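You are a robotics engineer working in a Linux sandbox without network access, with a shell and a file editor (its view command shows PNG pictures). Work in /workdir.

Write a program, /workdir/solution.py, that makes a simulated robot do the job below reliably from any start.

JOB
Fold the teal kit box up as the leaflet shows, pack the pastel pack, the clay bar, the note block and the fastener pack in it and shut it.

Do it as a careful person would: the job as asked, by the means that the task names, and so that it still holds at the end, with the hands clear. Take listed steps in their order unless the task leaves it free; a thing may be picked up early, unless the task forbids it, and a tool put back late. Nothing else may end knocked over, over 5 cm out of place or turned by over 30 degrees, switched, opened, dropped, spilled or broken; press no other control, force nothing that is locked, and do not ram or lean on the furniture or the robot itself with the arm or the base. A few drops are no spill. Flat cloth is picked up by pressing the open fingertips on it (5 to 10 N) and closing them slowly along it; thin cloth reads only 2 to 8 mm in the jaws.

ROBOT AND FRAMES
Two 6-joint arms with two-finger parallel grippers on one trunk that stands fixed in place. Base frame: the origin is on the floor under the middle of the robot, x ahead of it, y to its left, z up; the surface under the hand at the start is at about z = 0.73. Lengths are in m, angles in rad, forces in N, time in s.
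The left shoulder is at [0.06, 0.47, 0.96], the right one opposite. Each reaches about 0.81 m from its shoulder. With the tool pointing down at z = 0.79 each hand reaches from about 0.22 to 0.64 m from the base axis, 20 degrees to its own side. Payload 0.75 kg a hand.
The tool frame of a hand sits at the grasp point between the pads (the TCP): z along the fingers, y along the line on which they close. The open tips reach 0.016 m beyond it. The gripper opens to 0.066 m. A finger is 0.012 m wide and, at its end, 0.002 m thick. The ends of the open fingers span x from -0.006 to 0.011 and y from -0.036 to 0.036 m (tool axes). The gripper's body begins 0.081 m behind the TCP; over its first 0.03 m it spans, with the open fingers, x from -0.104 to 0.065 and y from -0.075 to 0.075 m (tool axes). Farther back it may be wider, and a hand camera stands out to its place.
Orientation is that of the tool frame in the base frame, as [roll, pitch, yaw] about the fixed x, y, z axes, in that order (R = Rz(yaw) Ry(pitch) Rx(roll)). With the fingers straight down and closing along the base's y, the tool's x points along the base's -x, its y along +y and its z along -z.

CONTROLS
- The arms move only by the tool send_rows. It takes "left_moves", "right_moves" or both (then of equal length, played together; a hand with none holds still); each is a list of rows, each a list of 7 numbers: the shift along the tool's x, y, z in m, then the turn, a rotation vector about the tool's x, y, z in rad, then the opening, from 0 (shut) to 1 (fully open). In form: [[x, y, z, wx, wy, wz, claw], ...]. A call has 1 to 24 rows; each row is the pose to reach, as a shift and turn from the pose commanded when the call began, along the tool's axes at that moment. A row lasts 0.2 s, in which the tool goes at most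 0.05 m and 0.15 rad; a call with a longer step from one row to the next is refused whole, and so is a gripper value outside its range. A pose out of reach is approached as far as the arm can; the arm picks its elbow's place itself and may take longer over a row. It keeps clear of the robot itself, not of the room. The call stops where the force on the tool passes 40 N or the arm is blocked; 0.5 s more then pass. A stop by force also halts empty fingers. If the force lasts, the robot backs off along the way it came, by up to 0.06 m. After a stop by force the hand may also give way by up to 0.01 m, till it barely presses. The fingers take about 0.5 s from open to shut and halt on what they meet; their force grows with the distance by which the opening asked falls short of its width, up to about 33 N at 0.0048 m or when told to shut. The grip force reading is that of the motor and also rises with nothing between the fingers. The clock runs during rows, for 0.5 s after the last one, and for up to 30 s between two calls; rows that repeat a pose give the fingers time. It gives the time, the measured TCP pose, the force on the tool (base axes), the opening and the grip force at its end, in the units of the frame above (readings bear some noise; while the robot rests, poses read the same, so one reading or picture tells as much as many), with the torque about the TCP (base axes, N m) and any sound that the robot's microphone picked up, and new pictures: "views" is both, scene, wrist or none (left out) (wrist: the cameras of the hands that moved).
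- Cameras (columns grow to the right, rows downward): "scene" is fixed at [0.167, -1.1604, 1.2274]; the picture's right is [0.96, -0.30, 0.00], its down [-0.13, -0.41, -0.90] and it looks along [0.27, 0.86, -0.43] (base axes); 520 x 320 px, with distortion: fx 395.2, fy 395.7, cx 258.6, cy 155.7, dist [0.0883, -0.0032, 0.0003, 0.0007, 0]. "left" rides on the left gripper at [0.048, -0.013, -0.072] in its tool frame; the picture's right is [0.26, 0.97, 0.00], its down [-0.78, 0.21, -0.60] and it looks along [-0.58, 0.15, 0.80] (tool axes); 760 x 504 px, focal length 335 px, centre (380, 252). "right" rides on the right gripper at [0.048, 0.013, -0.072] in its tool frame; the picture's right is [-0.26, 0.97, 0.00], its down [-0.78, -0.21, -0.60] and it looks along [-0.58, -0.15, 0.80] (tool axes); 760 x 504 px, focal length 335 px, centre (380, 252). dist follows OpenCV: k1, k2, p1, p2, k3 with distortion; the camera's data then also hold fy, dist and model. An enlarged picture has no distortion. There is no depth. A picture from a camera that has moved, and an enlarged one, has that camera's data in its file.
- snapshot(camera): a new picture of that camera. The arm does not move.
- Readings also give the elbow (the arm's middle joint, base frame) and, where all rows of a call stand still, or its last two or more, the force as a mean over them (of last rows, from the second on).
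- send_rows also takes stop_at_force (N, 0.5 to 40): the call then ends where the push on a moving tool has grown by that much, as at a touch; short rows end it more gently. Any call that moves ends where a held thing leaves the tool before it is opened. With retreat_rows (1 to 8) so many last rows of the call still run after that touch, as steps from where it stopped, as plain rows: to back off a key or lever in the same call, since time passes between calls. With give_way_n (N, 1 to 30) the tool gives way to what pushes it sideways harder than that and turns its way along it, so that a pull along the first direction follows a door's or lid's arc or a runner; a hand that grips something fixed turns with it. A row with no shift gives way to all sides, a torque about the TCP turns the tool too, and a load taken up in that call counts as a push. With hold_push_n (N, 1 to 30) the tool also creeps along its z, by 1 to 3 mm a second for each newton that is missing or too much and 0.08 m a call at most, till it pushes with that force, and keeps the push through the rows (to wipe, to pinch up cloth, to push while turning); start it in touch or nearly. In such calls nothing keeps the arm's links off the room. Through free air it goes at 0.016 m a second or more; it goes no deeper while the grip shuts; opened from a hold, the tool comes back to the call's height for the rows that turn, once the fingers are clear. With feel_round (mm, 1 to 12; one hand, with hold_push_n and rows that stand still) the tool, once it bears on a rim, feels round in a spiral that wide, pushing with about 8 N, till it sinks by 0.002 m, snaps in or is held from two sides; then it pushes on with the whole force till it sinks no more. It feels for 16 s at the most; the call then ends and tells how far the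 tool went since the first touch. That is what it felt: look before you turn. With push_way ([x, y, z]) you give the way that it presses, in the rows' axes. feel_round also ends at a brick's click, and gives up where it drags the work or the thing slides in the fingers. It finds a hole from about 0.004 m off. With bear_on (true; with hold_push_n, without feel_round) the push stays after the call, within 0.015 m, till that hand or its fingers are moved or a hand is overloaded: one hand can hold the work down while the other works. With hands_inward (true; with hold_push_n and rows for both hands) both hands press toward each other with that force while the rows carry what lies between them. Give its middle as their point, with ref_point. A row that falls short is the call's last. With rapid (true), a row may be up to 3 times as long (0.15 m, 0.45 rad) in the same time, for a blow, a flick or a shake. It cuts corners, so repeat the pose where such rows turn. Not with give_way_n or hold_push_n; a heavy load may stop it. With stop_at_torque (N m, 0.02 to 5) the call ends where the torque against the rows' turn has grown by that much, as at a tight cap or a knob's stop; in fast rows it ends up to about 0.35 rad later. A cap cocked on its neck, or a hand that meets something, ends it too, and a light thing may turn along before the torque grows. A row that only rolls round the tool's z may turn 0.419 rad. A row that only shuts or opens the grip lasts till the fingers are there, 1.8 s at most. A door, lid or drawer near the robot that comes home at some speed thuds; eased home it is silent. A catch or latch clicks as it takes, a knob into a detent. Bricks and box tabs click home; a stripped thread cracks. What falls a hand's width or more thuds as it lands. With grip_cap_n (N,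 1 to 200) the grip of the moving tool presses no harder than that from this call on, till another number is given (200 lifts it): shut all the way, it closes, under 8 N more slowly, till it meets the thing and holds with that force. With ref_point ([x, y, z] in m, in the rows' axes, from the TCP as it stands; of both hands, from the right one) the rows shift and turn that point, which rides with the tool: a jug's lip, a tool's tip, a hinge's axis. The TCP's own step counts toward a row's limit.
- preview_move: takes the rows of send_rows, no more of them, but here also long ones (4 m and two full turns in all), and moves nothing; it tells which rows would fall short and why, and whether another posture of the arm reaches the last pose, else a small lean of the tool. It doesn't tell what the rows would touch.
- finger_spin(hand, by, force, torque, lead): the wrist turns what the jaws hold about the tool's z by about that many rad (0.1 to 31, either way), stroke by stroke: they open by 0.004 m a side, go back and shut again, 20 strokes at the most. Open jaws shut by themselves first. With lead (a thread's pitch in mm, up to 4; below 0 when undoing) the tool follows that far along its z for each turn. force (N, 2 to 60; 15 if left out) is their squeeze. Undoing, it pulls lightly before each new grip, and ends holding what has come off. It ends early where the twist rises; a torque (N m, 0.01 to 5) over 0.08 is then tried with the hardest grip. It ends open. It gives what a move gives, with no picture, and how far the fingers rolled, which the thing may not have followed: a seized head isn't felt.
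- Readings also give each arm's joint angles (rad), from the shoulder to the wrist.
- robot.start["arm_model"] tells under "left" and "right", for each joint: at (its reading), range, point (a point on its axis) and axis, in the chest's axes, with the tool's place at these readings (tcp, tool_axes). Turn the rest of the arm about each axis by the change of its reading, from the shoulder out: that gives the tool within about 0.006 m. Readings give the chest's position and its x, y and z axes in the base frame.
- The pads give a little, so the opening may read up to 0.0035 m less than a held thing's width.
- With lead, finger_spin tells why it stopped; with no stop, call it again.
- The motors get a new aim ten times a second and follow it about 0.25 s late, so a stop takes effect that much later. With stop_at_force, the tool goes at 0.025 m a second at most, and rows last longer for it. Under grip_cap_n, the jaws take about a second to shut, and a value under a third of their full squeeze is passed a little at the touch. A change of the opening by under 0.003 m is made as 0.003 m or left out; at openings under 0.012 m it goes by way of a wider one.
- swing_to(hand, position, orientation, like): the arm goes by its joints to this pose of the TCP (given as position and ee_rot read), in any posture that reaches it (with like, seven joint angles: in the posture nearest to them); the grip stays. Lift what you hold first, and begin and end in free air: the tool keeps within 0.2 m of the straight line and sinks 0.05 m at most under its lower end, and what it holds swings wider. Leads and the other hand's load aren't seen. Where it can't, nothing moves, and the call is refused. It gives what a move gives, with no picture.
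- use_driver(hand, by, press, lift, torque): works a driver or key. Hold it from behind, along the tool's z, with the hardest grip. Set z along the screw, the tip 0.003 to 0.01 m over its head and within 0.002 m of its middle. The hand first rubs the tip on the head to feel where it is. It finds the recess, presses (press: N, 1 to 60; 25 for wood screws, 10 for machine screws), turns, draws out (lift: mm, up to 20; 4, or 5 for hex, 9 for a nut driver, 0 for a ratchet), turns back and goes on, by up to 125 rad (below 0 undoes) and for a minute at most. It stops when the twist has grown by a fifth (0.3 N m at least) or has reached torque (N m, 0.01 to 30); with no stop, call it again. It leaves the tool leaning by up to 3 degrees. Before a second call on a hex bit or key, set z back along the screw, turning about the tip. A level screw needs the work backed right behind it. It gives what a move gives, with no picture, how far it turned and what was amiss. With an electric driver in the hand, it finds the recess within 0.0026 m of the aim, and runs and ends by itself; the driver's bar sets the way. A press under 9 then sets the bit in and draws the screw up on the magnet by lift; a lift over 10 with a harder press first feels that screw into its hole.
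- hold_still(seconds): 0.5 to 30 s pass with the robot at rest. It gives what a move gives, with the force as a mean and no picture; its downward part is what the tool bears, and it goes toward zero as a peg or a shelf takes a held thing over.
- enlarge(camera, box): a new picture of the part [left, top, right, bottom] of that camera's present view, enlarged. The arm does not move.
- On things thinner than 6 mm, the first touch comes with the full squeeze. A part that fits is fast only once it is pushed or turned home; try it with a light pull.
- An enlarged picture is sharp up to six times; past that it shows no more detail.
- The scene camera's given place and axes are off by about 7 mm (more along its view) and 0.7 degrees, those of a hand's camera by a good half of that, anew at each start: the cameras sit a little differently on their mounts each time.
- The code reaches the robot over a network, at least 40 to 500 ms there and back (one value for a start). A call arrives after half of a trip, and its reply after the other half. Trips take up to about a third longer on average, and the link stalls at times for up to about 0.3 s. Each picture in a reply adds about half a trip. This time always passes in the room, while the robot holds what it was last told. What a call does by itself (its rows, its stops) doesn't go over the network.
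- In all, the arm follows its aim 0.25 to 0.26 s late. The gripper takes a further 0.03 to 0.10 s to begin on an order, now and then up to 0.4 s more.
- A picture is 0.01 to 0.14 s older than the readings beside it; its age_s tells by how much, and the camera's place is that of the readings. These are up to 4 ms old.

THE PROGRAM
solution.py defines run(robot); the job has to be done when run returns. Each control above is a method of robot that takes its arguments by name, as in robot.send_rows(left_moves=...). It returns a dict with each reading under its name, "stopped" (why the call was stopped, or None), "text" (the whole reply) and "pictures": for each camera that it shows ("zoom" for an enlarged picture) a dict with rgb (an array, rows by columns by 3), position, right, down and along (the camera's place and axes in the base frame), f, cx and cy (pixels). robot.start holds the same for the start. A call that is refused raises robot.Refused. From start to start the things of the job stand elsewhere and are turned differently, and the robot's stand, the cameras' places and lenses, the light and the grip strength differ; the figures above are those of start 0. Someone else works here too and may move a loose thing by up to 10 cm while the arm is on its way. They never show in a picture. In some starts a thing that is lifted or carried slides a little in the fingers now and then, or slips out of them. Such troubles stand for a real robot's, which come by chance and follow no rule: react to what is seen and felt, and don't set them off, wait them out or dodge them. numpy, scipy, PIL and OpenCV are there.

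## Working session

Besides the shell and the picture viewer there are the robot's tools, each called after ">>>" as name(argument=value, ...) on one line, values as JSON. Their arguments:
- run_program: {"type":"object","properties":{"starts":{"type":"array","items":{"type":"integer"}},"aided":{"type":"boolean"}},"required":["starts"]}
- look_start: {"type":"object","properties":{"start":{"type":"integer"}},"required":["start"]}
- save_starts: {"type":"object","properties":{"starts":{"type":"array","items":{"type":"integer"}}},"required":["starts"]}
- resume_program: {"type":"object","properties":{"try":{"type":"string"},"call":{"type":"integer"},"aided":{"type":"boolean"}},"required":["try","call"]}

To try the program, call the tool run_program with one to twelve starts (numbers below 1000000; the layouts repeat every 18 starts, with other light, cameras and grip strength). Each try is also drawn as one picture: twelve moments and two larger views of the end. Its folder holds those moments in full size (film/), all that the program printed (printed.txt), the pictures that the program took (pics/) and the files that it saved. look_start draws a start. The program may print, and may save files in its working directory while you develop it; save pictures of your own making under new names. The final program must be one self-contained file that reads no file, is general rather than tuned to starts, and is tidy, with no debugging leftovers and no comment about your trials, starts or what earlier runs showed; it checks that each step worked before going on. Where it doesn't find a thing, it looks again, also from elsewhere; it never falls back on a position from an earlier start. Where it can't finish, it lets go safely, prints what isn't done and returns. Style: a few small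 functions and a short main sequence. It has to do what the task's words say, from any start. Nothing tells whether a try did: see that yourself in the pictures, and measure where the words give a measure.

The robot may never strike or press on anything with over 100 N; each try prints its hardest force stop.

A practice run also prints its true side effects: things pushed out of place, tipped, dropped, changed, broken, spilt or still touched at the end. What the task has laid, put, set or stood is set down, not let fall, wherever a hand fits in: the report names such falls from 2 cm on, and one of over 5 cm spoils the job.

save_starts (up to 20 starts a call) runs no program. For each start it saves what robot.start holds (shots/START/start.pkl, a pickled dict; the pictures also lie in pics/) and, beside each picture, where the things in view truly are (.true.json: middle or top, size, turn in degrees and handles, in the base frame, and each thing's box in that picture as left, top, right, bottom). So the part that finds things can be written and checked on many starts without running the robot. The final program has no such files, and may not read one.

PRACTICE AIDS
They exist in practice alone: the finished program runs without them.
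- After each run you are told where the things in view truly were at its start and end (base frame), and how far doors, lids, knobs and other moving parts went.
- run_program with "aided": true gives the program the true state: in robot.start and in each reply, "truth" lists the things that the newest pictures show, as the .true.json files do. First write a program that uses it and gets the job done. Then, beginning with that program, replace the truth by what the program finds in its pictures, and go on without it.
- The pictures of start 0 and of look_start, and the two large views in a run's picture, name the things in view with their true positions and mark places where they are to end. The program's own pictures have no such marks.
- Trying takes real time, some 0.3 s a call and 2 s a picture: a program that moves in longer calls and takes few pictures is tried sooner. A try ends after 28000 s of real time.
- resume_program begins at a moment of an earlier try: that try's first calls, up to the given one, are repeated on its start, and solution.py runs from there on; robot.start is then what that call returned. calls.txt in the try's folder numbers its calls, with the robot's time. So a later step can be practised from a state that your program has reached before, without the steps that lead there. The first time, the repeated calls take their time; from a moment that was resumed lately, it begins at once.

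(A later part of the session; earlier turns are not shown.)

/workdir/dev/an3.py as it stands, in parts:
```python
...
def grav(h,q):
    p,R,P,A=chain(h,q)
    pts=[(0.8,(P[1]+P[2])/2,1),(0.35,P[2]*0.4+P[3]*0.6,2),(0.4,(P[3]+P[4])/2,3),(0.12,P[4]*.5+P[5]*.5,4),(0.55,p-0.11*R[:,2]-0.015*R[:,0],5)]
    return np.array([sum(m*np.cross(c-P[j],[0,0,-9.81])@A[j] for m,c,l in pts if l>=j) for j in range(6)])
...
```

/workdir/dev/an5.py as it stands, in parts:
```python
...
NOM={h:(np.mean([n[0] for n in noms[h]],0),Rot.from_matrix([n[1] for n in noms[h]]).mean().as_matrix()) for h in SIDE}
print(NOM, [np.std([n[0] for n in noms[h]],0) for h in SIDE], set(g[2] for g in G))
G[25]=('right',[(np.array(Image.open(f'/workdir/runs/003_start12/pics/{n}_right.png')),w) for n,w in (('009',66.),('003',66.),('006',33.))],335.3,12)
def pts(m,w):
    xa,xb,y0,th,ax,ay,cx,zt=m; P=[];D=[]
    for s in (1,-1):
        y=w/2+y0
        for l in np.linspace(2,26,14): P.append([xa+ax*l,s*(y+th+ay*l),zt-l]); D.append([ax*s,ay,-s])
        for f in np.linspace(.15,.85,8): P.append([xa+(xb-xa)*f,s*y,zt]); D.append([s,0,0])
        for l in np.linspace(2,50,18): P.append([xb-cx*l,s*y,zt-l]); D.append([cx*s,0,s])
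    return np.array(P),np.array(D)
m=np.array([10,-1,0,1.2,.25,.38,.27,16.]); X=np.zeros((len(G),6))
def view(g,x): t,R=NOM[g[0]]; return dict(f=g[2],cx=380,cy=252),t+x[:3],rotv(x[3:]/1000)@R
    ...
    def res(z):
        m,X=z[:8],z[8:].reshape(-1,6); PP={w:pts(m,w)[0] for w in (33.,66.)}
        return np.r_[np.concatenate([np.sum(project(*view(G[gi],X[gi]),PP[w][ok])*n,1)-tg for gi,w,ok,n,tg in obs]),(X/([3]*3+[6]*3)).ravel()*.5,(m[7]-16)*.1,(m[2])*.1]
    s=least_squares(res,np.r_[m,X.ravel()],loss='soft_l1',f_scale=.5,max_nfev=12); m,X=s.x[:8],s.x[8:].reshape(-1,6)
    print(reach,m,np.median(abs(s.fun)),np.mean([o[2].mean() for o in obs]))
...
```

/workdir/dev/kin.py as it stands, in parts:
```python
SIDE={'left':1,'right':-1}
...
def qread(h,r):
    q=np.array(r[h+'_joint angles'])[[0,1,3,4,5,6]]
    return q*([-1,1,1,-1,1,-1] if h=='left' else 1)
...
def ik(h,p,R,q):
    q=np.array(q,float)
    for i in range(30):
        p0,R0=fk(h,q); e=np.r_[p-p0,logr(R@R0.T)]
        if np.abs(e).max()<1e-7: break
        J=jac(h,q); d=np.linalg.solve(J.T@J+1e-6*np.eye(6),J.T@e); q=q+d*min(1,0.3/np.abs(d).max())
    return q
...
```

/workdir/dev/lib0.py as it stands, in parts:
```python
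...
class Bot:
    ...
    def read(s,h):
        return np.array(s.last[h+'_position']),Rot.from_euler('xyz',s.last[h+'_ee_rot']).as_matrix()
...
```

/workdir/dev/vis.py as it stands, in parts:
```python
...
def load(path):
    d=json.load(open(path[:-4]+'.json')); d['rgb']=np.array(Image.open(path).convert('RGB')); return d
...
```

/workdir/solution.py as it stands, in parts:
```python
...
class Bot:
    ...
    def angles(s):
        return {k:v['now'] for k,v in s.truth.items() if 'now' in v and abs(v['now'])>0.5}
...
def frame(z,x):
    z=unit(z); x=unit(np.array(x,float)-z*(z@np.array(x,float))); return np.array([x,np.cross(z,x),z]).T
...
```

```bash
cd /workdir; python3 - <<'EOF'
s=open('dev/an5.py').read()
s=s.replace("xa,xb,y0,th,ax,ay,cx,zt=m;","xa,xb,y0,th,ax,ay,cx,zt,cy,dz=m;").replace("P.append([xb-cx*l,s*y,zt-l]); D.append([cx*s,0,s])","P.append([xb-cx*l,s*(y+cy*l),zt+dz-l]); D.append([cx*s,-cy,s])").replace("[xa+(xb-xa)*f,s*y,zt]","[xa+(xb-xa)*f,s*y,zt+dz*f]")
s=s.replace("[10,-1,0,1.2,.25,.38,.27,16.]","[8,-2.5,0,1.0,.25,.33,.2,16.,0.05,0]").replace("z[:8],z[8:]","z[:10],z[10:]").replace("s.x[:8],s.x[8:]","s.x[:10],s.x[10:]").replace("(m[2])*.1]","(m[2])*.1,m[9]*.5]").replace("([3]*3+[6]*3)).ravel()*.5","([3]*3+[5]*3)).ravel()*.5").replace("print(NOM,","(NOM,")
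open('dev/an5.py','w').write(s)
EOF
time python3 dev/an5.py
```

```text
30 [ 8.1706 -1.0246  0.4326  1.1803  0.186   0.5017  0.389  16.4251  0.1142  0.1408] 1.9435676658565626 0.8993421052631578
25 [ 8.1799 -1.4382  0.2178  2.3527  0.2082  0.4204  0.3485 15.5834  0.0934  0.0429] 0.32750259762741507 0.9161184210526315
15 [ 8.2974 -1.5483  0.2036  2.0484  0.2068  0.4212  0.3432 15.5428  0.0912  0.0566] 0.1325054394350218 0.9210526315789476
8 [ 8.2575 -1.543   0.1637  2.2886  0.2049  0.4282  0.3486 15.6497  0.0946  0.036 ] 0.10393254231348692 0.9157894736842103
5 [ 8.2715 -1.508   0.1363  2.3176  0.2068  0.4223  0.3464 15.5823  0.0935  0.0508] 0.10240426653172108 0.9174342105263159
3 [ 8.2998 -1.5184  0.1481  2.1979  0.2045  0.4298  0.3473 15.613   0.0939  0.0393] 0.09579541233040345 0.9157894736842105
3 [ 8.2695 -1.5039  0.1363  2.3524  0.206   0.4245  0.3472 15.5758  0.0938  0.0562] 0.09891231573497095 0.9154605263157893
[-0.0497  0.041   0.2026 -0.8425  0.3271 -0.1954] [2.6367 2.6333 2.812  4.1296 3.7542 6.5667]
[[ 3.7  1.9  1.   0.9 -1.9  4.3]
 [ 0.1 -1.3 -0.7  2.7 -6.5  8.3]
 [ 3.9 -1.5 -0.9 -0.2 -0.6  5.8]
 [-2.   3.3  6.5 -3.4 11.2  6.7]]
real	0m21.686s
user	0m31.655s
sys	0m0.297s
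```

```bash
cd /workdir; cat > dev/an6.py <<'EOF'
exec(open('/workdir/dev/an3.py').read().split("for run in")[0])
rows=[]
for run,n in (('008_start14',147),('008_start7',62),('009_start12',99),('004_start12',99)):
    L=pickle.load(open(f'/workdir/runs/{run}/log.pkl','rb'))[:n]; prev={}
    for e in L:
        r=e['r']
        if 'left_position' not in r: continue
        for h in SIDE:
            q=qread(h,r); qc=ik(h,*e['cmd'][h],q); qm=ik(h,np.array(r[h+'_position']),Rot.from_euler('xyz',r[h+'_ee_rot']).as_matrix(),q)
            if h in prev and not e['tag'].startswith('cal') and abs(q[4])>.4: rows.append((qm-prev[h],qm-qc,grav(h,q),run))
            prev[h]=qm
for j in range(6):
    for s in (1,-1):
        d=np.array([(r[1][j]*1000,r[2][j]) for r in rows if r[0][j]*s>0.005])
        pf=np.polyfit(d[:,1],d[:,0],1) if j in (1,2) else [0,d[:,0].mean()]
        print(j,s,len(d),'g',d[:,1].min().round(2),d[:,1].max().round(2),'fit',np.round(pf,1),'sd',(d[:,0]-np.polyval(pf,d[:,1])).std().round(1))
for j in (1,2):
    d=np.array(sorted([(r[2][1],r[2][2],r[1][j]*1000) for r in rows if r[0][j]<-0.005]))
    print(j,'up',' '.join('%.1f/%.1f:%d'%tuple(x) for x in d[::2]))
    d=np.array(sorted([(r[2][1],r[2][2],r[1][j]*1000) for r in rows if r[0][j]>0.005]))
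    print(j,'down',' '.join('%.1f/%.1f:%d'%tuple(x) for x in d[::2]))
EOF
python3 dev/an6.py
```

```text
0 1 32 g 0.0 0.0 fit [0.  0.3] sd 23.3
0 -1 41 g 0.0 0.0 fit [0.  5.4] sd 9.0
1 1 41 g 4.52 8.74 fit [  3.6 -29.8] sd 7.0
1 -1 48 g 2.51 8.44 fit [  5.1 -18.3] sd 20.4
2 1 72 g 2.31 3.53 fit [-7.7 15.3] sd 29.3
2 -1 58 g 2.33 3.55 fit [-8.4 27. ] sd 7.8
3 1 54 g -0.28 0.21 fit [0.  6.3] sd 15.7
3 -1 51 g -0.17 0.27 fit [0.  7.8] sd 6.2
4 1 64 g -0.23 0.26 fit [0.  1.9] sd 5.1
4 -1 83 g -0.27 0.25 fit [0.  2.9] sd 12.5
5 1 54 g -0.04 0.03 fit [0.  5.4] sd 39.8
5 -1 58 g -0.03 0.03 fit [0.  3.4] sd 20.0
1 up 2.5/3.4:-1 3.9/3.4:12 4.4/2.3:8 4.5/2.3:11 4.6/2.3:8 4.8/3.4:15 5.0/3.1:15 5.5/3.1:9 5.9/2.7:16 6.1/3.0:9 6.4/2.9:18 6.7/3.0:21 6.8/3.1:-119 6.8/2.9:16 6.8/2.8:16 7.1/3.1:20 7.4/3.0:19 7.4/3.0:21 7.5/3.2:25 7.7/3.4:25 7.9/3.4:27 8.1/3.1:33 8.3/3.5:21 8.4/3.5:33
1 down 4.5/2.3:-11 4.6/2.9:-11 5.6/2.8:-7 6.0/3.2:-8 6.6/2.8:-8 6.8/3.0:-3 6.9/2.9:-6 6.9/3.1:-10 7.0/2.9:-4 7.0/2.9:-5 7.6/3.1:-12 7.7/3.2:-3 7.9/3.4:-5 8.2/3.5:1 8.3/3.1:-30 8.3/3.4:-1 8.4/3.1:-1 8.5/3.5:11 8.5/3.5:5 8.6/3.5:3 8.7/3.5:2
2 up 4.5/2.3:11 4.6/2.4:2 4.6/2.4:1 4.9/3.5:13 5.6/2.8:9 5.8/3.1:7 6.0/3.2:11 6.1/3.4:5 6.4/2.8:8 6.7/2.9:10 6.8/2.9:6 6.9/2.8:-3 7.0/2.9:4 7.1/2.9:2 7.1/3.0:0 7.3/3.1:-2 7.4/2.9:-8 7.6/2.8:-2 7.7/3.4:6 7.9/3.4:13 8.0/3.4:9 8.2/3.5:-6 8.3/3.1:7 8.3/3.4:4 8.4/3.1:0 8.5/3.4:1 8.5/3.5:-16 8.5/3.5:-23 8.7/3.5:-8
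2 down 2.5/3.4:2 3.9/3.4:-16 4.4/2.3:-6 4.5/2.3:-6 4.6/2.3:-6 4.6/2.9:-2 4.8/3.4:-13 5.2/3.0:-3 5.4/3.1:-9 5.5/3.1:-2 5.8/2.8:-3 5.9/2.9:-6 6.1/3.0:0 6.3/2.8:-11 6.5/3.0:-11 6.7/2.9:-5 6.7/3.0:-17 6.8/3.1:229 6.8/3.0:-6 6.8/2.9:-4 6.9/2.9:-5 6.9/2.9:-9 7.0/3.1:-20 7.4/2.9:-11 7.4/2.9:-11 7.4/3.0:-12 7.5/3.1:-11 7.7/3.1:-14 7.9/3.4:-12 8.1/3.0:-18 8.1/3.0:-9 8.3/3.5:-20 8.3/3.1:-21 8.4/3.5:-21 8.4/3.5:-24 8.8/3.5:-33
```

```bash
mkdir -p /workdir/src; cd /workdir; cat > src/10_core.py <<'EOF'
"""Folds the kit box, packs the four goods and shuts it. Lengths are in mm, fold angles in degrees."""
from collections import namedtuple

import cv2
import numpy as np
from scipy.spatial.transform import Rotation


class Failed(Exception):
    """A step could not be finished."""


# ---------------------------------------------------------------- geometry

def vec(*v):
    return np.array(v, float)


def unit(v):
    return np.asarray(v, float) / np.linalg.norm(v)


def rotv(v):
    return cv2.Rodrigues(np.asarray(v, float))[0]


def logr(R):
    return Rotation.from_matrix(R).as_rotvec()


def turn(axis, rad):
    c, s = np.cos(rad), np.sin(rad)
    return np.array(([[1, 0, 0], [0, c, -s], [0, s, c]], [[c, 0, s], [0, 1, 0], [-s, 0, c]],
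                     [[c, -s, 0], [s, c, 0], [0, 0, 1]])[axis])


def Rx(deg):
    return turn(0, np.radians(deg))


def Ry(deg):
    return turn(1, np.radians(deg))


def Rz(deg):
    return turn(2, np.radians(deg))


def cos(deg):
    return np.cos(np.radians(deg))


def sin(deg):
    return np.sin(np.radians(deg))


def gauss_newton(residual, x, sigma, mean, scale, steps=5):
    """Robust least squares with a Gaussian prior; gives the estimate, its covariance and the residuals."""
    x = np.array(x, float)
    for _ in range(steps):
        r = residual(x)
        J = np.array([(residual(x + e * 0.02) - r) / 0.02 for e in np.eye(len(x))]).T
        w = 0.25 / (1 + (r / scale) ** 2) / max(1, scale)
        H = J.T @ (J * w[:, None]) + np.diag(sigma ** -2.0)
        x = x - np.linalg.solve(H, J.T @ (w * r) + (x - mean) / sigma ** 2)
    return x, np.linalg.inv(H), residual(x)


# ---------------------------------------------------------------- arms

Pose = namedtuple("Pose", "p R gap")     # point between the fingertips' ends, tool axes, opening
OPEN = 66.0
TIP = vec(3.4, 0, 15.8)                  # the fingertips' end, from the TCP
DOWN = np.diag([-1.0, 1.0, -1.0])
LINKS = np.array([(0, 0, 0), (60, 0, 300), (200, 0, 0), (100, 0, 0), (100, 0, 0), (99.8, 0, 0)])
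FLANGE = np.array([[0, 0, 1.0], [0, 1, 0], [-1, 0, 0]])
LOW = vec(-3.0, -1.75, 0.3, -2.9, -1.75, -2.9)
HIGH = vec(3.0, 1.2, 3.05, 2.9, 2.15, 2.9)


class Arm:
    """Kinematics of one arm. Joint values are those of the motors; `offset` turns them into true angles."""

    def __init__(self, name, reading):
        self.name, self.side = name, 1 if name == "left" else -1
        self.shoulder = vec(60, 470 * self.side, 960)
        self.offset, self.mount = np.zeros(6), np.zeros(6)
        self.read(reading)
        self.gap = self.width
        self.adopt_reading()

    def read(self, reading):
        self.reading = (1000 * vec(*reading[self.name + "_position"]),
                        Rotation.from_euler("xyz", reading[self.name + "_ee_rot"]).as_matrix())
        q = vec(*reading[self.name + "_joint angles"])[[0, 1, 3, 4, 5, 6]]
        q *= (-self.side, 1, 1, -self.side, 1, -self.side)
        self.q = self.refine(self.reading[0] + self.reading[1] @ TIP, self.reading[1], q)
        self.width = 1000 * reading[self.name + "_gripper_width"]
        self.force = vec(*reading[self.name + "_ft_force"])

    def adopt_reading(self):
        """Takes the measured pose for the commanded one, as the robot does after a stop."""
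        self.sent, self.goal = self.reading, self.q.copy()
        self.lean, self.trim = np.zeros(6), np.zeros(6)

    def chain(self, q):
        p, R, points, axes = self.shoulder, np.eye(3), [], []
        for axis, angle, link in zip((2, 1, 1, 0, 1, 0), q - vec(0, 0, np.pi / 2, 0, 0, 0), LINKS):
            points.append(p)
            axes.append(R[:, axis])
            R = R @ turn(axis, angle)
            p = p + R @ link
        R = R @ FLANGE
        return p + R @ TIP, R, np.array(points), np.array(axes)

    def refine(self, p, R, q):
        for _ in range(12):
            p0, R0, points, axes = self.chain(q)
            e = np.r_[(p - p0) / 300, logr(R @ R0.T)]
            if np.abs(e).max() < 1e-5:
                break
            J = np.vstack([np.cross(axes, p0 - points).T / 300, axes.T])
            d = np.linalg.solve(J.T @ J + 1e-4 * np.eye(6), J.T @ e)
            q = q + d * min(1, 0.3 / np.abs(d).max())
        return q

    def tip(self, q):
        """True pose of the fingertips at these motor angles."""
        return self.chain(q + self.offset / 1000)[:2]

    def solve(self, p, R, near=None):
        """Motor angles for a true pose, or None out of reach. `near` picks the wrist's posture."""
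        w = p - R @ (TIP + vec(0, 0, 199.8)) - self.shoulder
        upper, span = np.hypot(60, 300), np.linalg.norm(w)
        if span > upper + 299:
            return None
        rise = np.arcsin(w[2] / span) + np.arccos((upper ** 2 + span ** 2 - 300 ** 2) / (2 * upper * span))
        pitch = np.pi - np.arccos((upper ** 2 + 300 ** 2 - span ** 2) / (600 * upper)) - rise
        waist, shoulder = np.arctan2(w[1], w[0]), np.arctan2(300, 60) - rise
        M = (turn(2, waist) @ turn(1, pitch)).T @ R @ FLANGE.T
        options = [vec(waist, shoulder, pitch + np.pi / 2 - shoulder, np.arctan2(s * M[1, 0], -s * M[2, 0]),
                       s * np.arccos(np.clip(M[0, 0], -1, 1)), np.arctan2(s * M[0, 1], s * M[0, 2]))
                   - self.offset / 1000 for s in (1, -1)]
        q = options[0] if near is None else min(options, key=lambda o: abs(o[3] - near[3]))
        return q if (q > LOW).all() and (q < HIGH).all() else None

    def friction(self, q):
        """Half width and middle of the band in which each joint comes to rest about its command."""
        tip, _, points, _ = self.chain(q)
        load = np.hypot(*(vec(0.5, 0.35, 0.15) @ np.array([points[2], points[4], tip]) - self.shoulder)[:2])
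        extra = (load - 205) / 41
        return (vec(4.5, 9.5 + 1.3 * extra, 7, 3.5, 3, 3.5) / 1000,
                vec(0, 0.5 + 3 * extra, -5 * max(0, extra - 2), 0, 0, 0) / 1000)

    def command(self, q):
        """Makes q the goal; gives the TCP pose to command so that the joints get there against their friction."""
        step = q - self.goal
        self.lean = np.clip(self.lean + step / 0.0015, -1, 1)
        self.trim *= np.exp(-np.abs(step[:3]).sum() / 0.6)
        self.goal = q
        band, middle = self.friction(q)
        p, R = self.chain(q + self.lean * band - middle + self.trim)[:2]
        return p - R @ TIP, R


class Hands:
    """Moves the two arms along paths given in the base frame."""

    def __init__(self, robot):
        self.robot = robot
        self.left, self.right = Arm("left", robot.start), Arm("right", robot.start)
        self.heard = ""

    def play(self, paths, **options):
        """paths: arm -> list of (motor angles, opening), a row each. Gives False if the robot stopped short."""
        count = max(map(len, paths.values()))
        for first in range(0, count, 24):
            moves = {}
            for arm, path in paths.items():
                (p0, R0), rows = arm.sent, []
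                for i in range(first, min(first + 24, count)):
                    q, arm.gap = path[min(i, len(path) - 1)]
                    p, R = arm.sent = arm.command(q)
                    rows.append([*(R0.T @ (p - p0) / 1000), *logr(R0.T @ R), np.clip(arm.gap / OPEN, 0, 1)])
                moves[arm.name + "_moves"] = np.array(rows).tolist()
            reply = self.robot.send_rows(**moves, **options)
            self.heard += reply["text"]
            for arm in (self.left, self.right):
                arm.read(reply)
            short = [arm for arm in paths if reply["stopped"] or arm.name + " hand out of reach" in reply["text"]]
            for arm in short:
                arm.adopt_reading()
            if short:
                return False
        return True

    @staticmethod
    def straight(arm, poses, speed):
        """Rows along straight lines through the poses, at `speed` mm a row."""
        q, path = arm.goal, []
        here = Pose(*arm.tip(q), arm.gap)
        for pose in poses:
            w = logr(here.R.T @ pose.R)
            count = int(np.ceil(max(np.linalg.norm(pose.p - here.p) / speed, np.linalg.norm(w) / min(0.11, speed / 70), 0.1)))
            for f in np.arange(1, count + 1) / count:
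                q = arm.solve(here.p + f * (pose.p - here.p), here.R @ rotv(f * w), q)
                if q is None:
                    raise Failed(f"the {arm.name} hand cannot reach {np.round(pose.p)}")
                path.append((q, here.gap + f * (pose.gap - here.gap)))
            here = pose
        return path

    @staticmethod
    def by_joints(arm, pose):
        """Rows that take the joints evenly to a pose."""
        q = arm.solve(pose.p, pose.R)
        if q is None:
            raise Failed(f"the {arm.name} hand cannot reach {np.round(pose.p)}")
        fine = [arm.goal + f * (q - arm.goal) for f in np.linspace(0, 1, 13)]
        tips = [arm.tip(a) for a in fine]
        most = max(max(np.linalg.norm(b[0] - a[0]) / 32, np.linalg.norm(logr(a[1].T @ b[1])) / 0.11)
                   for a, b in zip(tips, tips[1:]))
        count = int(12 * most) + 1
        return [(arm.goal + (q - arm.goal) * (i + 1) / count, pose.gap) for i in range(count)]

    def line(self, arm, *poses, speed=20, **options):
        return self.play({arm: self.straight(arm, poses, speed)}, **options)

    def swing(self, arm, pose):
        return self.play({arm: self.by_joints(arm, pose)})

    def settle(self, arm, within=0.8):
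        """Corrects what friction has left between the goal and the reading, in free air."""
        for _ in range(4):
            error = arm.goal - arm.q
            if np.linalg.norm(arm.tip(arm.goal)[0] - arm.tip(arm.q)[0]) < within:
                break
            band = arm.friction(arm.goal)[0]
            wrong = np.abs(error) > vec(0.7, 0.7, 1, 3, 2, 5) / 1000
            lean = np.where(wrong, np.sign(error), arm.lean)
            arm.trim += np.where(lean == arm.lean, error * wrong, -0.25 * lean * band)
            arm.lean = lean
            self.play({arm: [(arm.goal, arm.gap)] * 2})
EOF
cat > src/20_box.py <<'EOF'


# ---------------------------------------------------------------- the box

CARD = 3.0


def _across(half):
    return half + [(u, -v) for u, v in half[::-1]]


def _panels():
    """name: (parent, a point of the crease, its axis, outline) on the flat blank; x runs to the lid, y to the left."""
    panels = {
        "floor": (None, None, None, _across([(-66.5, 81.5), (66.5, 81.5)])),
        "front": ("floor", (-66.5, 0), (0, 1), _across([(-109.6, 83), (-66.5, 83)])),
        "top": ("front", (-109.6, 0), (0, 1), _across([(-116.3, 78.5), (-109.6, 78.5)])),
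        "inner": ("top", (-116.3, 0), (0, 1), _across([(-157, 76.7), (-116.3, 78.5)])),
        "back": ("floor", (66.5, 0), (0, -1), _across([(66.5, 83), (109.6, 83)])),
        "lid": ("back", (109.6, 0), (0, -1), _across([(109.6, 78), (232.3, 78)])),
        "flap": ("lid", (232.3, 0), (0, -1), _across([(232.3, 72.7), (266.6, 61)])),
    }
    for s in (1, -1):
        for name, parent, point, axis, outline in (
            ("side", "floor", (0, 81.5), (s, 0), [(-64.5, 81.5), (-64.5, 124.6), (63.2, 124.6), (63.2, 81.5)]),
            ("front ear", ("side", s), (-63.2, 0), (0, 1),
             [(-117.4, 83.6), (-117.4, 112.6), (-98.5, 122.4), (-63.2, 122.4), (-63.2, 83.6)]),
            ("back ear", ("side", s), (63.2, 0), (0, -1), [(63.2, 85), (63.2, 122.7), (93, 122.7), (112, 113), (112, 85)]),
            ("wing", "lid", (0, 77.1), (s, 0),
             [(114.7, 77.1), (117, 86.5), (125.7, 96.3), (138, 104.8), (154, 112.7), (211.8, 112.7), (225.7, 77.1)]),
        ):
            panels[name, s] = (parent, (point[0], point[1] * s), axis, [(u, v * s) for u, v in outline])
    return panels


def _rim_samples():
    """Points along every panel's outline: panel number, place and direction on the blank."""
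    rows = []
    for k, (_, _, _, outline) in enumerate(PANELS.values()):
        for a, b in zip(np.array(outline, float), np.roll(outline, -1, 0)):
            length = np.linalg.norm(b - a)
            count = int((length - 3) / 4 + 0.5)
            rows += [[k, *(a + (b - a) * (1.5 + (i + 0.5) / count * (length - 3)) / length), *unit(b - a)]
                     for i in range(count)]
    return np.array(rows)


PANELS = _panels()
RIM = _rim_samples()


class Box:
    """Where the box stands (the middle of its floor, on the table) and how far each crease is folded."""

    def __init__(self, x, y, yaw, z=730.0, folds=None):
        self.x, self.y, self.yaw, self.z = x, y, yaw, z
        self.folds = dict(folds or {})

    @property
    def R(self):
        return Rz(self.yaw)

    @property
    def origin(self):
        return vec(self.x, self.y, self.z)

    def folded(self, folds):
        return Box(self.x, self.y, self.yaw, self.z, {**self.folds, **folds})

    def pose(self, p, R, gap):
        """A pose of the fingertips, from the box's frame into the base frame."""
        return Pose(self.origin + self.R @ np.asarray(p, float), self.R @ R, gap)

    def local(self, p):
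        return self.R.T @ (p - self.origin)

    def frames(self):
        """name -> (R, t), which take a point of the flat blank's middle plane into the base frame."""
        frames = {"floor": (self.R, self.origin + vec(0, 0, CARD / 2))}
        for name, (parent, point, axis, _) in PANELS.items():
            if parent:
                R, c = rotv(np.radians(self.folds.get(name, 0)) * vec(*axis, 0)), vec(*point, 0)
                Rp, tp = frames[parent]
                frames[name] = (Rp @ R, tp + Rp @ (c - R @ c))
        return frames

    def place(self, panel, points):
        """Points of the blank, each on the panel of the given number, in the base frame."""
        frames = self.frames()
        R, t = (np.array([frames[name][i] for name in PANELS]) for i in (0, 1))
        return np.einsum("nij,nj->ni", R[panel], points) + t[panel]

    def solids(self):
        """The corners of each panel's two faces."""
        return [np.array([(u, v, z) for z in (-CARD / 2, CARD / 2) for u, v in PANELS[name][3]]) @ R.T + t
                for name, (R, t) in self.frames().items()]
EOF
cat > src/30_vision.py <<'EOF'


# ---------------------------------------------------------------- pictures

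Camera = namedtuple("Camera", "t R f centre")
MOUNTS = {s: (vec(48.3, -12.8 * s, -72.4), Rotation.from_matrix(
    [[0.256 * s, -0.7756, -0.577], [0.9667, 0.2055 * s, 0.1526 * s], [0, -0.5969, 0.8023]]).as_matrix()) for s in (1, -1)}


def project(cam, points):
    q = (points - cam.t) @ cam.R
    return q[..., :2] / np.maximum(q[..., 2:], 1e-3) * cam.f + cam.centre


def onto_level(cam, pixels, z):
    rays = np.c_[(pixels - cam.centre) / cam.f, np.ones(len(pixels))] @ cam.R.T
    return cam.t + rays * ((z - cam.t[2]) / np.minimum(rays[:, 2:], -1e-3))


def sample(image, pixels, how=cv2.INTER_LINEAR):
    q = (pixels - 0.5).astype(np.float32).reshape(len(pixels), -1, 2)
    return cv2.remap(image, q[..., 0], q[..., 1], how)


def draw(cam, shape, solids):
    """The mask that these convex solids cover."""
    mask = np.zeros(shape[:2], np.uint8)
    for corners in solids:
        depth = (corners - cam.t) @ cam.R[:, 2] - 10
        near, far = depth < 0, depth >= 0
        if far.any():
            f = (depth[far, None] / (depth[far, None] - depth[None, near]))[..., None]
            cut = corners[far, None] * (1 - f) + corners[None, near] * f
            pixels = project(cam, np.vstack([corners[far], cut.reshape(-1, 3)]))
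            cv2.fillConvexPoly(mask, cv2.convexHull(np.round((pixels - 0.5) * 8).astype(np.int32)), 1, shift=3)
    return mask


def tealness(rgb):
    cold = (rgb[..., 1] + rgb[..., 2]) / 2
    return (cold - rgb[..., 0]) / (cold + rgb[..., 0] + 8)


class View:
    """One picture of a hand's camera, with the arm's readings at that moment."""

    def __init__(self, hands, arm):
        picture = hands.robot.snapshot(camera=arm.name)["pictures"][arm.name]
        self.arm, self.q, self.width = arm, arm.q, arm.width
        self.rgb = cv2.GaussianBlur(picture["rgb"].astype(np.float32), (0, 0), 0.8)
        self.f, self.centre = picture["f"], vec(picture["cx"], picture["cy"])

    def mounted(self, mount):
        """The camera in the frame of the TCP."""
        t, R = MOUNTS[self.arm.side]
        return Camera(t + mount[:3], rotv(mount[3:] / 1000) @ R, self.f, self.centre)

    def camera(self, offset=None, mount=None):
        cam = self.mounted(self.arm.mount if mount is None else mount)
        p, R = self.arm.chain(self.q + (self.arm.offset if offset is None else offset) / 1000)[:2]
        return cam._replace(t=p + R @ (cam.t - TIP), R=R @ cam.R)


def nudged(cam, x):
    return cam._replace(t=cam.t + x[:3], R=rotv(x[3:6] / 1000) @ cam.R)


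def steepest(level, allowed, reach):
    """For profiles sampled every half pixel from -reach-5 to reach+5: where the best allowed rise is, or nan."""
    i = np.arange(10, level.shape[1] - 10)
    at = i / 2 - reach - 5
    before, rise, after = (level[:, i + d + 1] - level[:, i + d - 1] for d in (-1, 0, 1))
    score = np.where(allowed(i) & (rise >= before) & (rise >= after), rise / (level[:, i + 6] + 1), 0)
    best = (np.arange(len(level)), (score * np.exp(-0.5 * (at / reach) ** 2)).argmax(1))
    fine = 0.25 * (before - after)[best] / np.minimum((before - 2 * rise + after)[best], -1e-6)
    return np.where(score[best] > 0.05, at[best[1]] + fine, np.nan)


def profiles(image, pixels, normals, reach):
    return sample(image, pixels[:, None] + normals[:, None] * np.arange(-reach - 5, reach + 5.1, 0.5)[:, None])


def across(cam, points, directions):
    """Pixels of the points, and unit normals there to lines in these directions."""
    pixels = project(cam, points)
    d = project(cam, points + 0.1 * directions) - pixels
    return pixels, d[:, ::-1] * (1, -1) / (np.linalg.norm(d, axis=1)[:, None] + 1e-9)


def finger_edges(width):
    """Points, directions and sides of the fingers' outline as the hand's camera sees it, in the frame of the TCP."""
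    rows = []
    for s in (1, -1):
        y = width / 2 + 0.14
        rows += [(8.27 + 0.206 * d, s * (y + 2.3 + 0.425 * d), 15.6 - d, 0.206, 0.425 * s, -1, s) for d in np.linspace(2, 26, 14)]
        rows += [(x, s * y, 15.6, 1, 0, 0, s) for x in np.linspace(0, 6.8, 8)]
        rows += [(-1.5 - 0.347 * d, s * (y + 0.094 * d), 15.6 - d, -0.347, 0.094 * s, -1, s) for d in np.linspace(2, 50, 18)]
    rows = np.array(rows)
    return rows[:, :3], rows[:, 3:6], rows[:, 6]


def match_fingers(views, mount, reach):
    """Finds the open fingers' outline in the mean of the views; gives the residuals as a function of the mount."""
    view, bright = views[0], np.mean([v.rgb.max(2) for v in views], 0)
    points, directions, side = finger_edges(view.width)
    cam = view.mounted(mount)
    pixels, normals = across(cam, points, directions)
    inside = project(cam, np.c_[side * 0 + 4, side * (view.width / 2 + 2), side * 0])
    normals *= np.sign(np.sum((pixels - inside) * normals, 1))[:, None]
    level = profiles(bright, pixels, normals, reach)
    shift = steepest(level, lambda i: level[:, i + 5] > 1.5 * level[:, i - 5] + 8, reach)
    ok = np.isfinite(shift)
    target = np.sum(pixels * normals, 1)[ok] + shift[ok]
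    return lambda m: np.sum(project(view.mounted(m), points[ok]) * normals[ok], 1) - target


def outline(cam, shape, box):
    """The box's outer edge in a picture: panel numbers, points on the blank and outward normals in the picture."""
    panel, flat = RIM[:, 0].astype(int), np.c_[RIM[:, 1:3], np.zeros(len(RIM))]
    middle = box.place(panel, flat)
    pixels, normals = across(cam, middle, box.place(panel, flat + np.c_[RIM[:, 3:], flat[:, 2]]) - middle)
    upper = np.sign(np.sum((project(cam, box.place(panel, flat + (0, 0, 1))) - pixels) * normals, 1))
    mask, found = draw(cam, shape, box.solids()), []
    for s in (1, -1):
        points = np.c_[flat[:, :2], s * upper * CARD / 2]
        pixels = project(cam, box.place(panel, points))
        covered = sample(mask, pixels[:, None] + s * normals[:, None] * vec(-2, 2, 4, 6)[:, None], cv2.INTER_NEAREST)
        ok = ((covered == (1, 0, 0, 0)).all(1) & ((middle - cam.t) @ cam.R[:, 2] > 25)
              & (pixels > 8).all(1) & (pixels < vec(shape[1], shape[0]) - 8).all(1))
        found.append((panel[ok], points[ok], s * normals[ok]))
    return [np.concatenate(part) for part in zip(*found)]


def match_box(view, cam, box, reach):
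    """Finds the edge between teal card and lighter ground; gives the residuals as a function of camera and box."""
    panel, points, normals = outline(cam, view.rgb.shape, box)
    if not len(panel):
        return lambda c, b: np.zeros(0)
    pixels = project(cam, box.place(panel, points))
    colours = profiles(view.rgb, pixels, normals, reach)
    red, teal = colours[..., 0], tealness(colours)
    shift = steepest(red, lambda i: ((np.maximum(teal[:, i - 6], teal[:, i - 10]) > 0.17) & (teal[:, i + 6] < 0.12)
                                     & (red[:, i + 4] > 1.6 * red[:, i - 4]) & (red[:, i + 6] > 45)), reach)
    ok = np.isfinite(shift)
    target = np.sum(pixels * normals, 1)[ok] + shift[ok]
    return lambda c, b: np.sum(project(c, b.place(panel[ok], points[ok])) * normals[ok], 1) - target


def register(view, box):
    """Matches one view of the flat blank, with the camera's pose free; None if it does not fit."""
    start, x = view.camera(), np.zeros(6)
    for reach in (40, 30, 20, 12, 6, 3):
        match = match_box(view, nudged(start, x), box, reach)
        x, _, r = gauss_newton(lambda y: match(nudged(start, y), box), x, vec(12, 12, 8, 50, 50, 50), 0, reach / 4, 4)
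    return match if (np.abs(r) < 1).sum() > max(50, 0.6 * len(r)) else None


def calibrate(hands, views, box):
    """Fits joint offsets, camera mounts and the blank's place to the views; gives the blank."""
    arms = (hands.left, hands.right)
    fingers = {}
    for arm in arms:
        own = [v for v in views if v.arm is arm]
        for reach in (25, 14, 8, 4, 3):
            fingers[arm] = match_fingers(own, arm.mount, reach)
            arm.mount = gauss_newton(fingers[arm], arm.mount, vec(3, 3, 3, 5, 5, 5), 0, reach / 4)[0]
    matches = [(v, m) for v in views if (m := register(v, box))]
    if min(sum(v.arm is arm for v, _ in matches) for arm in arms) < 3:
        raise Failed("the blank is not seen well enough")

    def residual(x):
        part = {arm: x[4 + 12 * i:16 + 12 * i] for i, arm in enumerate(arms)}
        return np.concatenate([m(v.camera(*np.split(part[v.arm], 2)), Box(*x[:4])) for v, m in matches]
                              + [3 * fingers[arm](part[arm][6:]) for arm in arms])

    mean = np.r_[box.x, box.y, box.yaw, box.z, np.zeros(24)]
    sigma = np.r_[20, 20, 5, 3, np.tile([15, 10, 10, 40, 40, 40, 3, 3, 3, 5, 5, 5], 2)]
    x = mean + np.r_[np.zeros(10), hands.left.mount, np.zeros(6), hands.right.mount]
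    for scale in (20, 4, 1.5):
        x, _, r = gauss_newton(residual, x, sigma, mean, scale, 2)
    hands.left.offset, hands.left.mount, hands.right.offset, hands.right.mount = np.split(x[4:], 4)
    DEBUG("calibrated", len(matches), len(views), np.median(np.abs(r)), x.round(1))
    return Box(*x[:4])
EOF
cat > dev/debug.py <<'EOF'


# ---- development only
import pickle, base64, time, re, zlib
np.set_printoptions(precision=1,suppress=True,linewidth=200)
def DEBUG(*a): print(*[round(float(x),2) if isinstance(x,(float,np.floating)) else x for x in a])
class Spy:
    def __init__(s,robot,n=0):
        s._r=robot; s.start=robot.start; s.Refused=robot.Refused; s.n=n; s.truth={}; s.last=robot.start; s._note(robot.start)
    def _note(s,r):
        for t in r.get('truth') or []: s.truth[t['name'].replace('teal kit box ','')]=dict(t,n=s.n)
        for l in r['text'].split('\n'):
            if not re.match(r'(clock|left_|right_|chest|left joints|right joints|stops so far|every row)',l) and l.strip() and 'times; it has' not in l: print('   !',s.n,l[:200])
    def __getattr__(s,k):
        def f(**kw):
            r=getattr(s._r,k)(**kw); s.n+=1; s._note(r)
            if 'clock' in r: s.last=r
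            return r
        return f
def short(n): return ''.join(w[0] for w in n.split()).upper() if n not in('lid','lid flap','front wall','back wall','wall top','inner wall') else n.split()[-1] if n in('lid flap','wall top') else n.split()[0]
def rep(H,box,tag,cam=None):
    S=H.robot
    if cam: S.snapshot(camera=cam)
    t=S.truth.get('teal kit box'); o=f"[{S.n}] {tag}: "
    o+=' '.join(f"{short(k)}={v['now']:.0f}"+('?' if v['n']<S.n else '') for k,v in sorted(S.truth.items()) if 'now' in v and abs(v['now'])>1)
    if t: o+=' box(%.0f %.0f %.0f y%.0f t%.0f)'%(*(np.array(t['centre'])*1000-box.origin),t['yaw']+90-box.yaw,t['tilt'])
    for a in (H.left,H.right):
        p=a.tip(a.q)[0]; e=box.R.T@(p-a.tip(a.goal)[0]); p=box.local(p)
        if p[2]<110: o+=' |%s %.0f %.0f %.1f e %.1f %.1f %.1f F %.0f %.0f %.0f w%.1f'%(a.name[0],*p,*e,*(box.R.T@a.force),a.width)
    print(o)
def checkpoint(name,H,**st):
    r=H.robot; H.robot=None; H.heard=''
    open(f'ck_{name}.pkl','wb').write(pickle.dumps((r.n,H.left.__dict__,H.right.__dict__,{k:(v.__dict__ if isinstance(v,Box) else v) for k,v in st.items()}))); H.robot=r
    print('checkpoint',name,'at call',r.n)
def restore(robot):
    n,l,r,st=pickle.loads(base64.b64decode(CK)); H=Hands(Spy(robot,n)); H.left.__dict__.update(l); H.right.__dict__.update(r)
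    b=Box(0,0,0); b.__dict__.update(st['box']); st['box']=b
    return H,st
def true_box(S):
    t=S.truth['teal kit box']; return Box(t['centre'][0]*1000,t['centre'][1]*1000,t['yaw']+90)
def shot(H,box,arm,name):
    v=View(H,arm); im=np.ascontiguousarray(v.rgb.astype(np.uint8)); cam=v.camera()
    for c in box.solids():
        if ((c-cam.t)@cam.R[:,2]).min()>5: cv2.polylines(im,[np.round((project(cam,c[len(c)//2:])-.5)*8).astype(np.int32)],True,(255,60,60),1,cv2.LINE_AA,shift=3)
    cv2.imwrite(name+'.png',im[...,::-1]); return v
def zoom(H,box,p=(0,0,20),half=110):
    c=H.robot.start['pictures'].get('scene') if H.robot.start.get('pictures') and 'scene' in H.robot.start['pictures'] else None
    if c is None:
        if not hasattr(H,'_sc'): H._sc=H.robot.snapshot(camera='scene')['pictures']['scene']
        c=H._sc
    q=((box.origin+box.R@vec(*p))/1000-c['position'])@np.array([c['right'],c['down'],c['along']]).T
    x,y=q[:2]/q[2]*c['f']+(c['cx'],c['cy']); w=half/1000/q[2]*c['f']
    H.robot.enlarge(camera='scene',box=[int(max(0,x-w*1.6)),int(max(0,y-w)),int(min(520,x+w*1.6)),int(min(320,y+w))])
EOF
cat > build.sh <<'EOF'
#!/bin/bash
# usage: build.sh experiment.py [checkpoint.pkl]
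cd /workdir; cat src/*.py dev/debug.py > solution.py
if [ -n "$2" ]; then echo "CK='$(base64 -w0 $2)'" >> solution.py; fi
cat $1 >> solution.py; python3 -m py_compile solution.py
EOF
chmod +x build.sh
cat > dev/lib.py <<'EOF'
import glob
for _f in sorted(glob.glob('/workdir/src/*.py'))+['/workdir/dev/debug.py']: exec(compile(open(_f).read(),_f,'exec'))
class Fake:
    def __init__(s,start): s.start=pickle.load(open(f'/workdir/shots/{start}/start.pkl','rb'))
def layout(s):
    import json
    t={}
    for c in ('scene','left','right'): t.update({x['name']:x for x in json.load(open(f'/workdir/shots/{s}/pics/000_{c}.true.json'))['things']})
    b=t['teal kit box']; return Box(b['centre'][0]*1000,b['centre'][1]*1000,b['yaw']+90),t
EOF
python3 - <<'EOF'
exec(open('/workdir/dev/lib.py').read())
H=Hands(Fake(0)); a=H.left
for p in [(330,-150,830),(330,50,820),(300,200,800),(400,0,760)]:
    for R in (DOWN,Rx(-35)@DOWN):
        q=a.solve(vec(*p),R)
        if q is None: continue
        tip,Rt,P,A=a.chain(q); pts=[(0.8,(P[1]+P[2])/2),(0.35,P[2]*0.4+P[3]*0.6),(0.4,(P[3]+P[4])/2),(0.12,P[4]*.5+P[5]*.5),(0.55,tip-126*Rt[:,2]-18*Rt[:,0])]
        g=sum(m*np.cross(c-P[1],[0,0,-9.81])@A[1] for m,c in pts)/1000
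        print(p,abs(a.tip(q)[0]-p).max().round(3),round(g,2),np.hypot(*(vec(0.5, 0.35, 0.15) @ np.array([P[2], P[4], tip]) - a.shoulder)[:2]).round())
EOF
```

```text
(330, -150, 830) 0.0 8.51 438.0
(330, 50, 820) 0.0 7.19 365.0
(330, 50, 820) 0.0 6.04 308.0
(300, 200, 800) 0.0 5.13 257.0
(300, 200, 800) 0.0 4.29 218.0
(400, 0, 760) 0.0 8.51 437.0
(400, 0, 760) 0.0 7.45 385.0
```

```bash
cd /workdir; sed -i 's/(load - 205) \/ 41/(load - 232) \/ 52/' src/10_core.py; python3 - <<'EOF'
exec(open('/workdir/dev/lib.py').read())
def ray(s,px):
    c=Fake(s).start['pictures']['scene']; K=np.array([[c['f'],0,c['cx']],[0,c['fy'],c['cy']],[0,0,1]])
    u=cv2.undistortPoints(np.array([[px]],float),K,c['dist'])[0,0]; return c['position']*1000,np.array([c['right'],c['down'],c['along']]).T@np.r_[u,1]
for s,px in [(2,(242,320)),(2,(420,206)),(12,(150,320)),(12,(420,228)),(15,(178,320)),(15,(330,200)),(10,(220,320)),(10,(400,140)),(6,(200,210)),(6,(10,100)),(1,(243,287)),(14,(215,290)),(13,(160,230))]:
    o,d=ray(s,px); print(s,[ (z,(o+d*(z-o[2])/d[2])[:2].round().tolist()) for z in (780,810,840)])
# leaflet bottom corners and top-left corner
for s,bl,br,tl in [(2,(294,147),(410,90),None),(12,(316,166),(432,108),(282,38)),(7,(338,163),(452,308),(402,64)),(8,(240,140),(400,314),(345,80)),(0,(267,182),(390,320),(332,82)),(1,(300,183),(477,298),(353,67)),(6,(320,152),(447,262),(365,82)),(17,(285,163),(415,308),(337,80)),(16,(330,183),(480,320),(410,70)),(11,(283,180),(400,302),(350,104))]:
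    b,_=layout(s); P=[]
    for px in (bl,br): o,d=ray(s,px); P.append(o+d*(730-o[2])/d[2])
    print(s,'base',P[0].round(),P[1].round(),'box',b.local(P[0]).round(),b.local(P[1]).round())
    if tl:
        o,d=ray(s,tl); e=unit(P[1]-P[0]); print('     top',(o+d*((P[0]-o)@e)/(d@e)).round())
EOF
```

```text
2 [(780, [180.0, 97.0]), (810, [166.0, 105.0]), (840, [151.0, 114.0])]
2 [(780, [189.0, -349.0]), (810, [174.0, -321.0]), (840, [159.0, -292.0])]
12 [(780, [128.0, 160.0]), (810, [110.0, 159.0]), (840, [93.0, 157.0])]
12 [(780, [110.0, -386.0]), (810, [93.0, -364.0]), (840, [77.0, -342.0])]
15 [(780, [121.0, 238.0]), (810, [111.0, 239.0]), (840, [101.0, 239.0])]
15 [(780, [103.0, -218.0]), (810, [93.0, -201.0]), (840, [84.0, -183.0])]
10 [(780, [185.0, 184.0]), (810, [165.0, 205.0]), (840, [145.0, 225.0])]
10 [(780, [220.0, -526.0]), (810, [197.0, -459.0]), (840, [175.0, -391.0])]
6 [(780, [182.0, -59.0]), (810, [177.0, -68.0]), (840, [172.0, -77.0])]
6 [(780, [175.0, 639.0]), (810, [170.0, 610.0]), (840, [165.0, 581.0])]
1 [(780, [190.0, -608.0]), (810, [180.0, -624.0]), (840, [171.0, -640.0])]
14 [(780, [176.0, -560.0]), (810, [176.0, -570.0]), (840, [176.0, -581.0])]
13 [(780, [138.0, -455.0]), (810, [138.0, -488.0]), (840, [137.0, -522.0])]
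2 base [ 540. -292.  730.] [ 563. -762.  730.] box [ 163. -115.    0.] [ 307. -563.    0.]
12 base [ 395. -309.  730.] [ 480. -732.  730.] box [  73. -140.    0.] [ 158. -563.    0.]
     top [ 553. -277. 1010.]
7 base [ 607. -276.  730.] [ 532. -692.  730.] box [ 258. -151.    0.] [ 140. -556.    0.]
     top [ 729. -298.  984.]
8 base [ 362. -143.  730.] [ 452. -733.  730.] box [41. -6.  0.] [  90. -600.    0.]
     top [754. -83. 785.]
0 base [ 450. -320.  730.] [ 495. -786.  730.] box [ 131. -185.    0.] [  86. -651.    0.]
     top [ 620. -303.  972.]
1 base [ 483. -420.  730.] [ 560. -849.  730.] box [  83. -184.    0.] [  68. -620.    0.]
     top [ 640. -392.  991.]
6 base [ 538. -260.  730.] [ 421. -702.  730.] box [ 213. -157.    0.] [  43. -581.    0.]
     top [ 648. -290.  988.]
17 base [ 405. -250.  730.] [ 513. -714.  730.] box [ 107. -155.    0.] [ 310. -585.    0.]
     top [ 547. -217.  964.]
16 base [ 513. -351.  730.] [ 535. -759.  730.] box [ 166. -202.    0.] [ 167. -610.    0.]
     top [ 705. -340.  982.]
11 base [ 389. -264.  730.] [ 484. -696.  730.] box [  65. -119.    0.] [ 175. -547.    0.]
     top [ 616. -214.  928.]
```

```bash
cd /workdir; cat > src/40_survey.py <<'EOF'


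# ---------------------------------------------------------------- finding the blank

def axes(toward, lean, camera):
    """Tool axes: the wrist leans by `lean` to the heading `toward`, the camera's side faces the heading `camera`."""
    return Rz(toward) @ Ry(lean) @ Rz(camera - toward - 180) @ DOWN


def looking_at(point, R, distance):
    """The pose with these axes from which the camera sees the point past the open fingers."""
    return Pose(point - R @ (unit((-0.3, 0, 0.95)) * distance + vec(48, 0, -72) - TIP), R, OPEN)


def park(hands, arm):
    hands.swing(arm, Pose(vec(290, 370 * arm.side, 1040), axes(0, 0, 180), OPEN))


def survey(hands, box):
    """Takes views of the blank from many postures of both arms, and calibrates on them."""
    views = []
    looks = {hands.right: ((0, 15, 180, 290), (-90, 20, 120, 250), (-90, 25, -110, 230), (180, 10, -150, 200),
                           (90, 15, 170, 220), (-150, 30, 150, 230), (0, 25, -140, 260)),
             hands.left: ((90, 25, 180, 290), (60, 35, 110, 250), (110, 35, -150, 230), (130, 35, 150, 210),
                          (90, 45, 90, 230), (45, 35, 170, 250), (100, 30, 60, 280))}
    for arm, other in ((hands.right, hands.left), (hands.left, hands.right)):
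        park(hands, other)
        for toward, lean, camera, distance in looks[arm]:
            for toward_arm in range(0, 200, 20):
                target = box.origin + box.R @ vec(30, 0, 0) + vec(0, toward_arm * arm.side, 0)
                pose = looking_at(target, axes(toward, lean, camera), distance)
                q = arm.solve(pose.p, pose.R)
                if q is not None and q[2] > 0.55:
                    hands.swing(arm, pose)
                    hands.play({arm: [(arm.goal, OPEN)] * 2})
                    views.append(View(hands, arm))
                    break
    return calibrate(hands, views, box)
EOF
cat > dev/e7.py <<'EOF'
def run(robot):
    H=Hands(Spy(robot)); tb=true_box(H.robot)
    box=survey(H,Box(tb.x+5,tb.y-5,tb.yaw+2))
    print('true',tb.__dict__)
    park(H,H.left)
    H.swing(H.right,looking_at(box.origin+vec(60,-60,0),axes(0,20,180),380)); H.settle(H.right)
    v=shot(H,box,H.right,'over'); pickle.dump((v.rgb.astype(np.uint8),tuple(v.camera()),box.__dict__),open('over.pkl','wb'))
    checkpoint('survey',H,box=box)
EOF
./build.sh dev/e7.py; python3 - <<'EOF'
exec(open('/workdir/dev/lib.py').read())
class View:
    def __init__(s,h,a): p,R=a.tip(a.goal); print('  ',a.name[0],p.round(),(a.goal).round(1),end='\n') if SHOW else None; s.arm=a
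def calibrate(h,v,b): print([sum(x.arm is a for x in v) for a in (h.left,h.right)],end=' ')
def play(s,paths,**k):
    for a,p in paths.items(): a.goal=p[-1][0]
Hands.play=play
for s in range(18):
    SHOW=s==1; survey(Hands(Fake(s)),layout(s)[0])
EOF
```

```text
[7, 7]    r [ 401. -251.  923.] [0.5 0.4 1.5 0.1 1.5 0.5]
   r [ 378. -277.  881.] [0.3 0.1 2.1 0.4 0.9 1.1]
   r [ 385. -327.  839.] [ 0.2  0.2  2.2  0.6  0.8 -1.5]
   r [ 362. -259.  829.] [ 0.7  0.2  2.1 -0.2  0.7  0.3]
   r [ 372. -216.  847.] [ 0.8  0.4  1.7 -0.2  1.2  1. ]
   r [ 316. -270.  838.] [ 0.7 -0.1  2.6 -0.6  0.2  1.8]
   r [ 438. -272.  886.] [ 0.4  0.6  1.2  0.2  1.7 -0.3]
   l [ 351. -111.  901.] [-1.   0.9  0.7 -0.2  1.2 -1. ]
   l [424. -30. 842.] [-0.7  1.   0.7 -0.6  1.3  0.6]
   l [ 346. -171.  840.] [-1.1  1.   0.8 -0.1  0.8 -1.6]
   l [ 338. -174.  812.] [-1.2  1.1  0.7  0.3  0.8 -0.8]
   l [ 393. -140.  806.] [-0.9  1.   0.9 -0.7  0.7  1.1]
   l [ 398. -112.  870.] [-1.   0.9  0.8 -0.2  1.   1.2]
[6, 7] [7, 7] [7, 7] [7, 7] [7, 7] [7, 7] [7, 7] [7, 7] [7, 7] [7, 7] [7, 7] [7, 7] [7, 7] [7, 7] [7, 7] [7, 7] [7, 7] 
```

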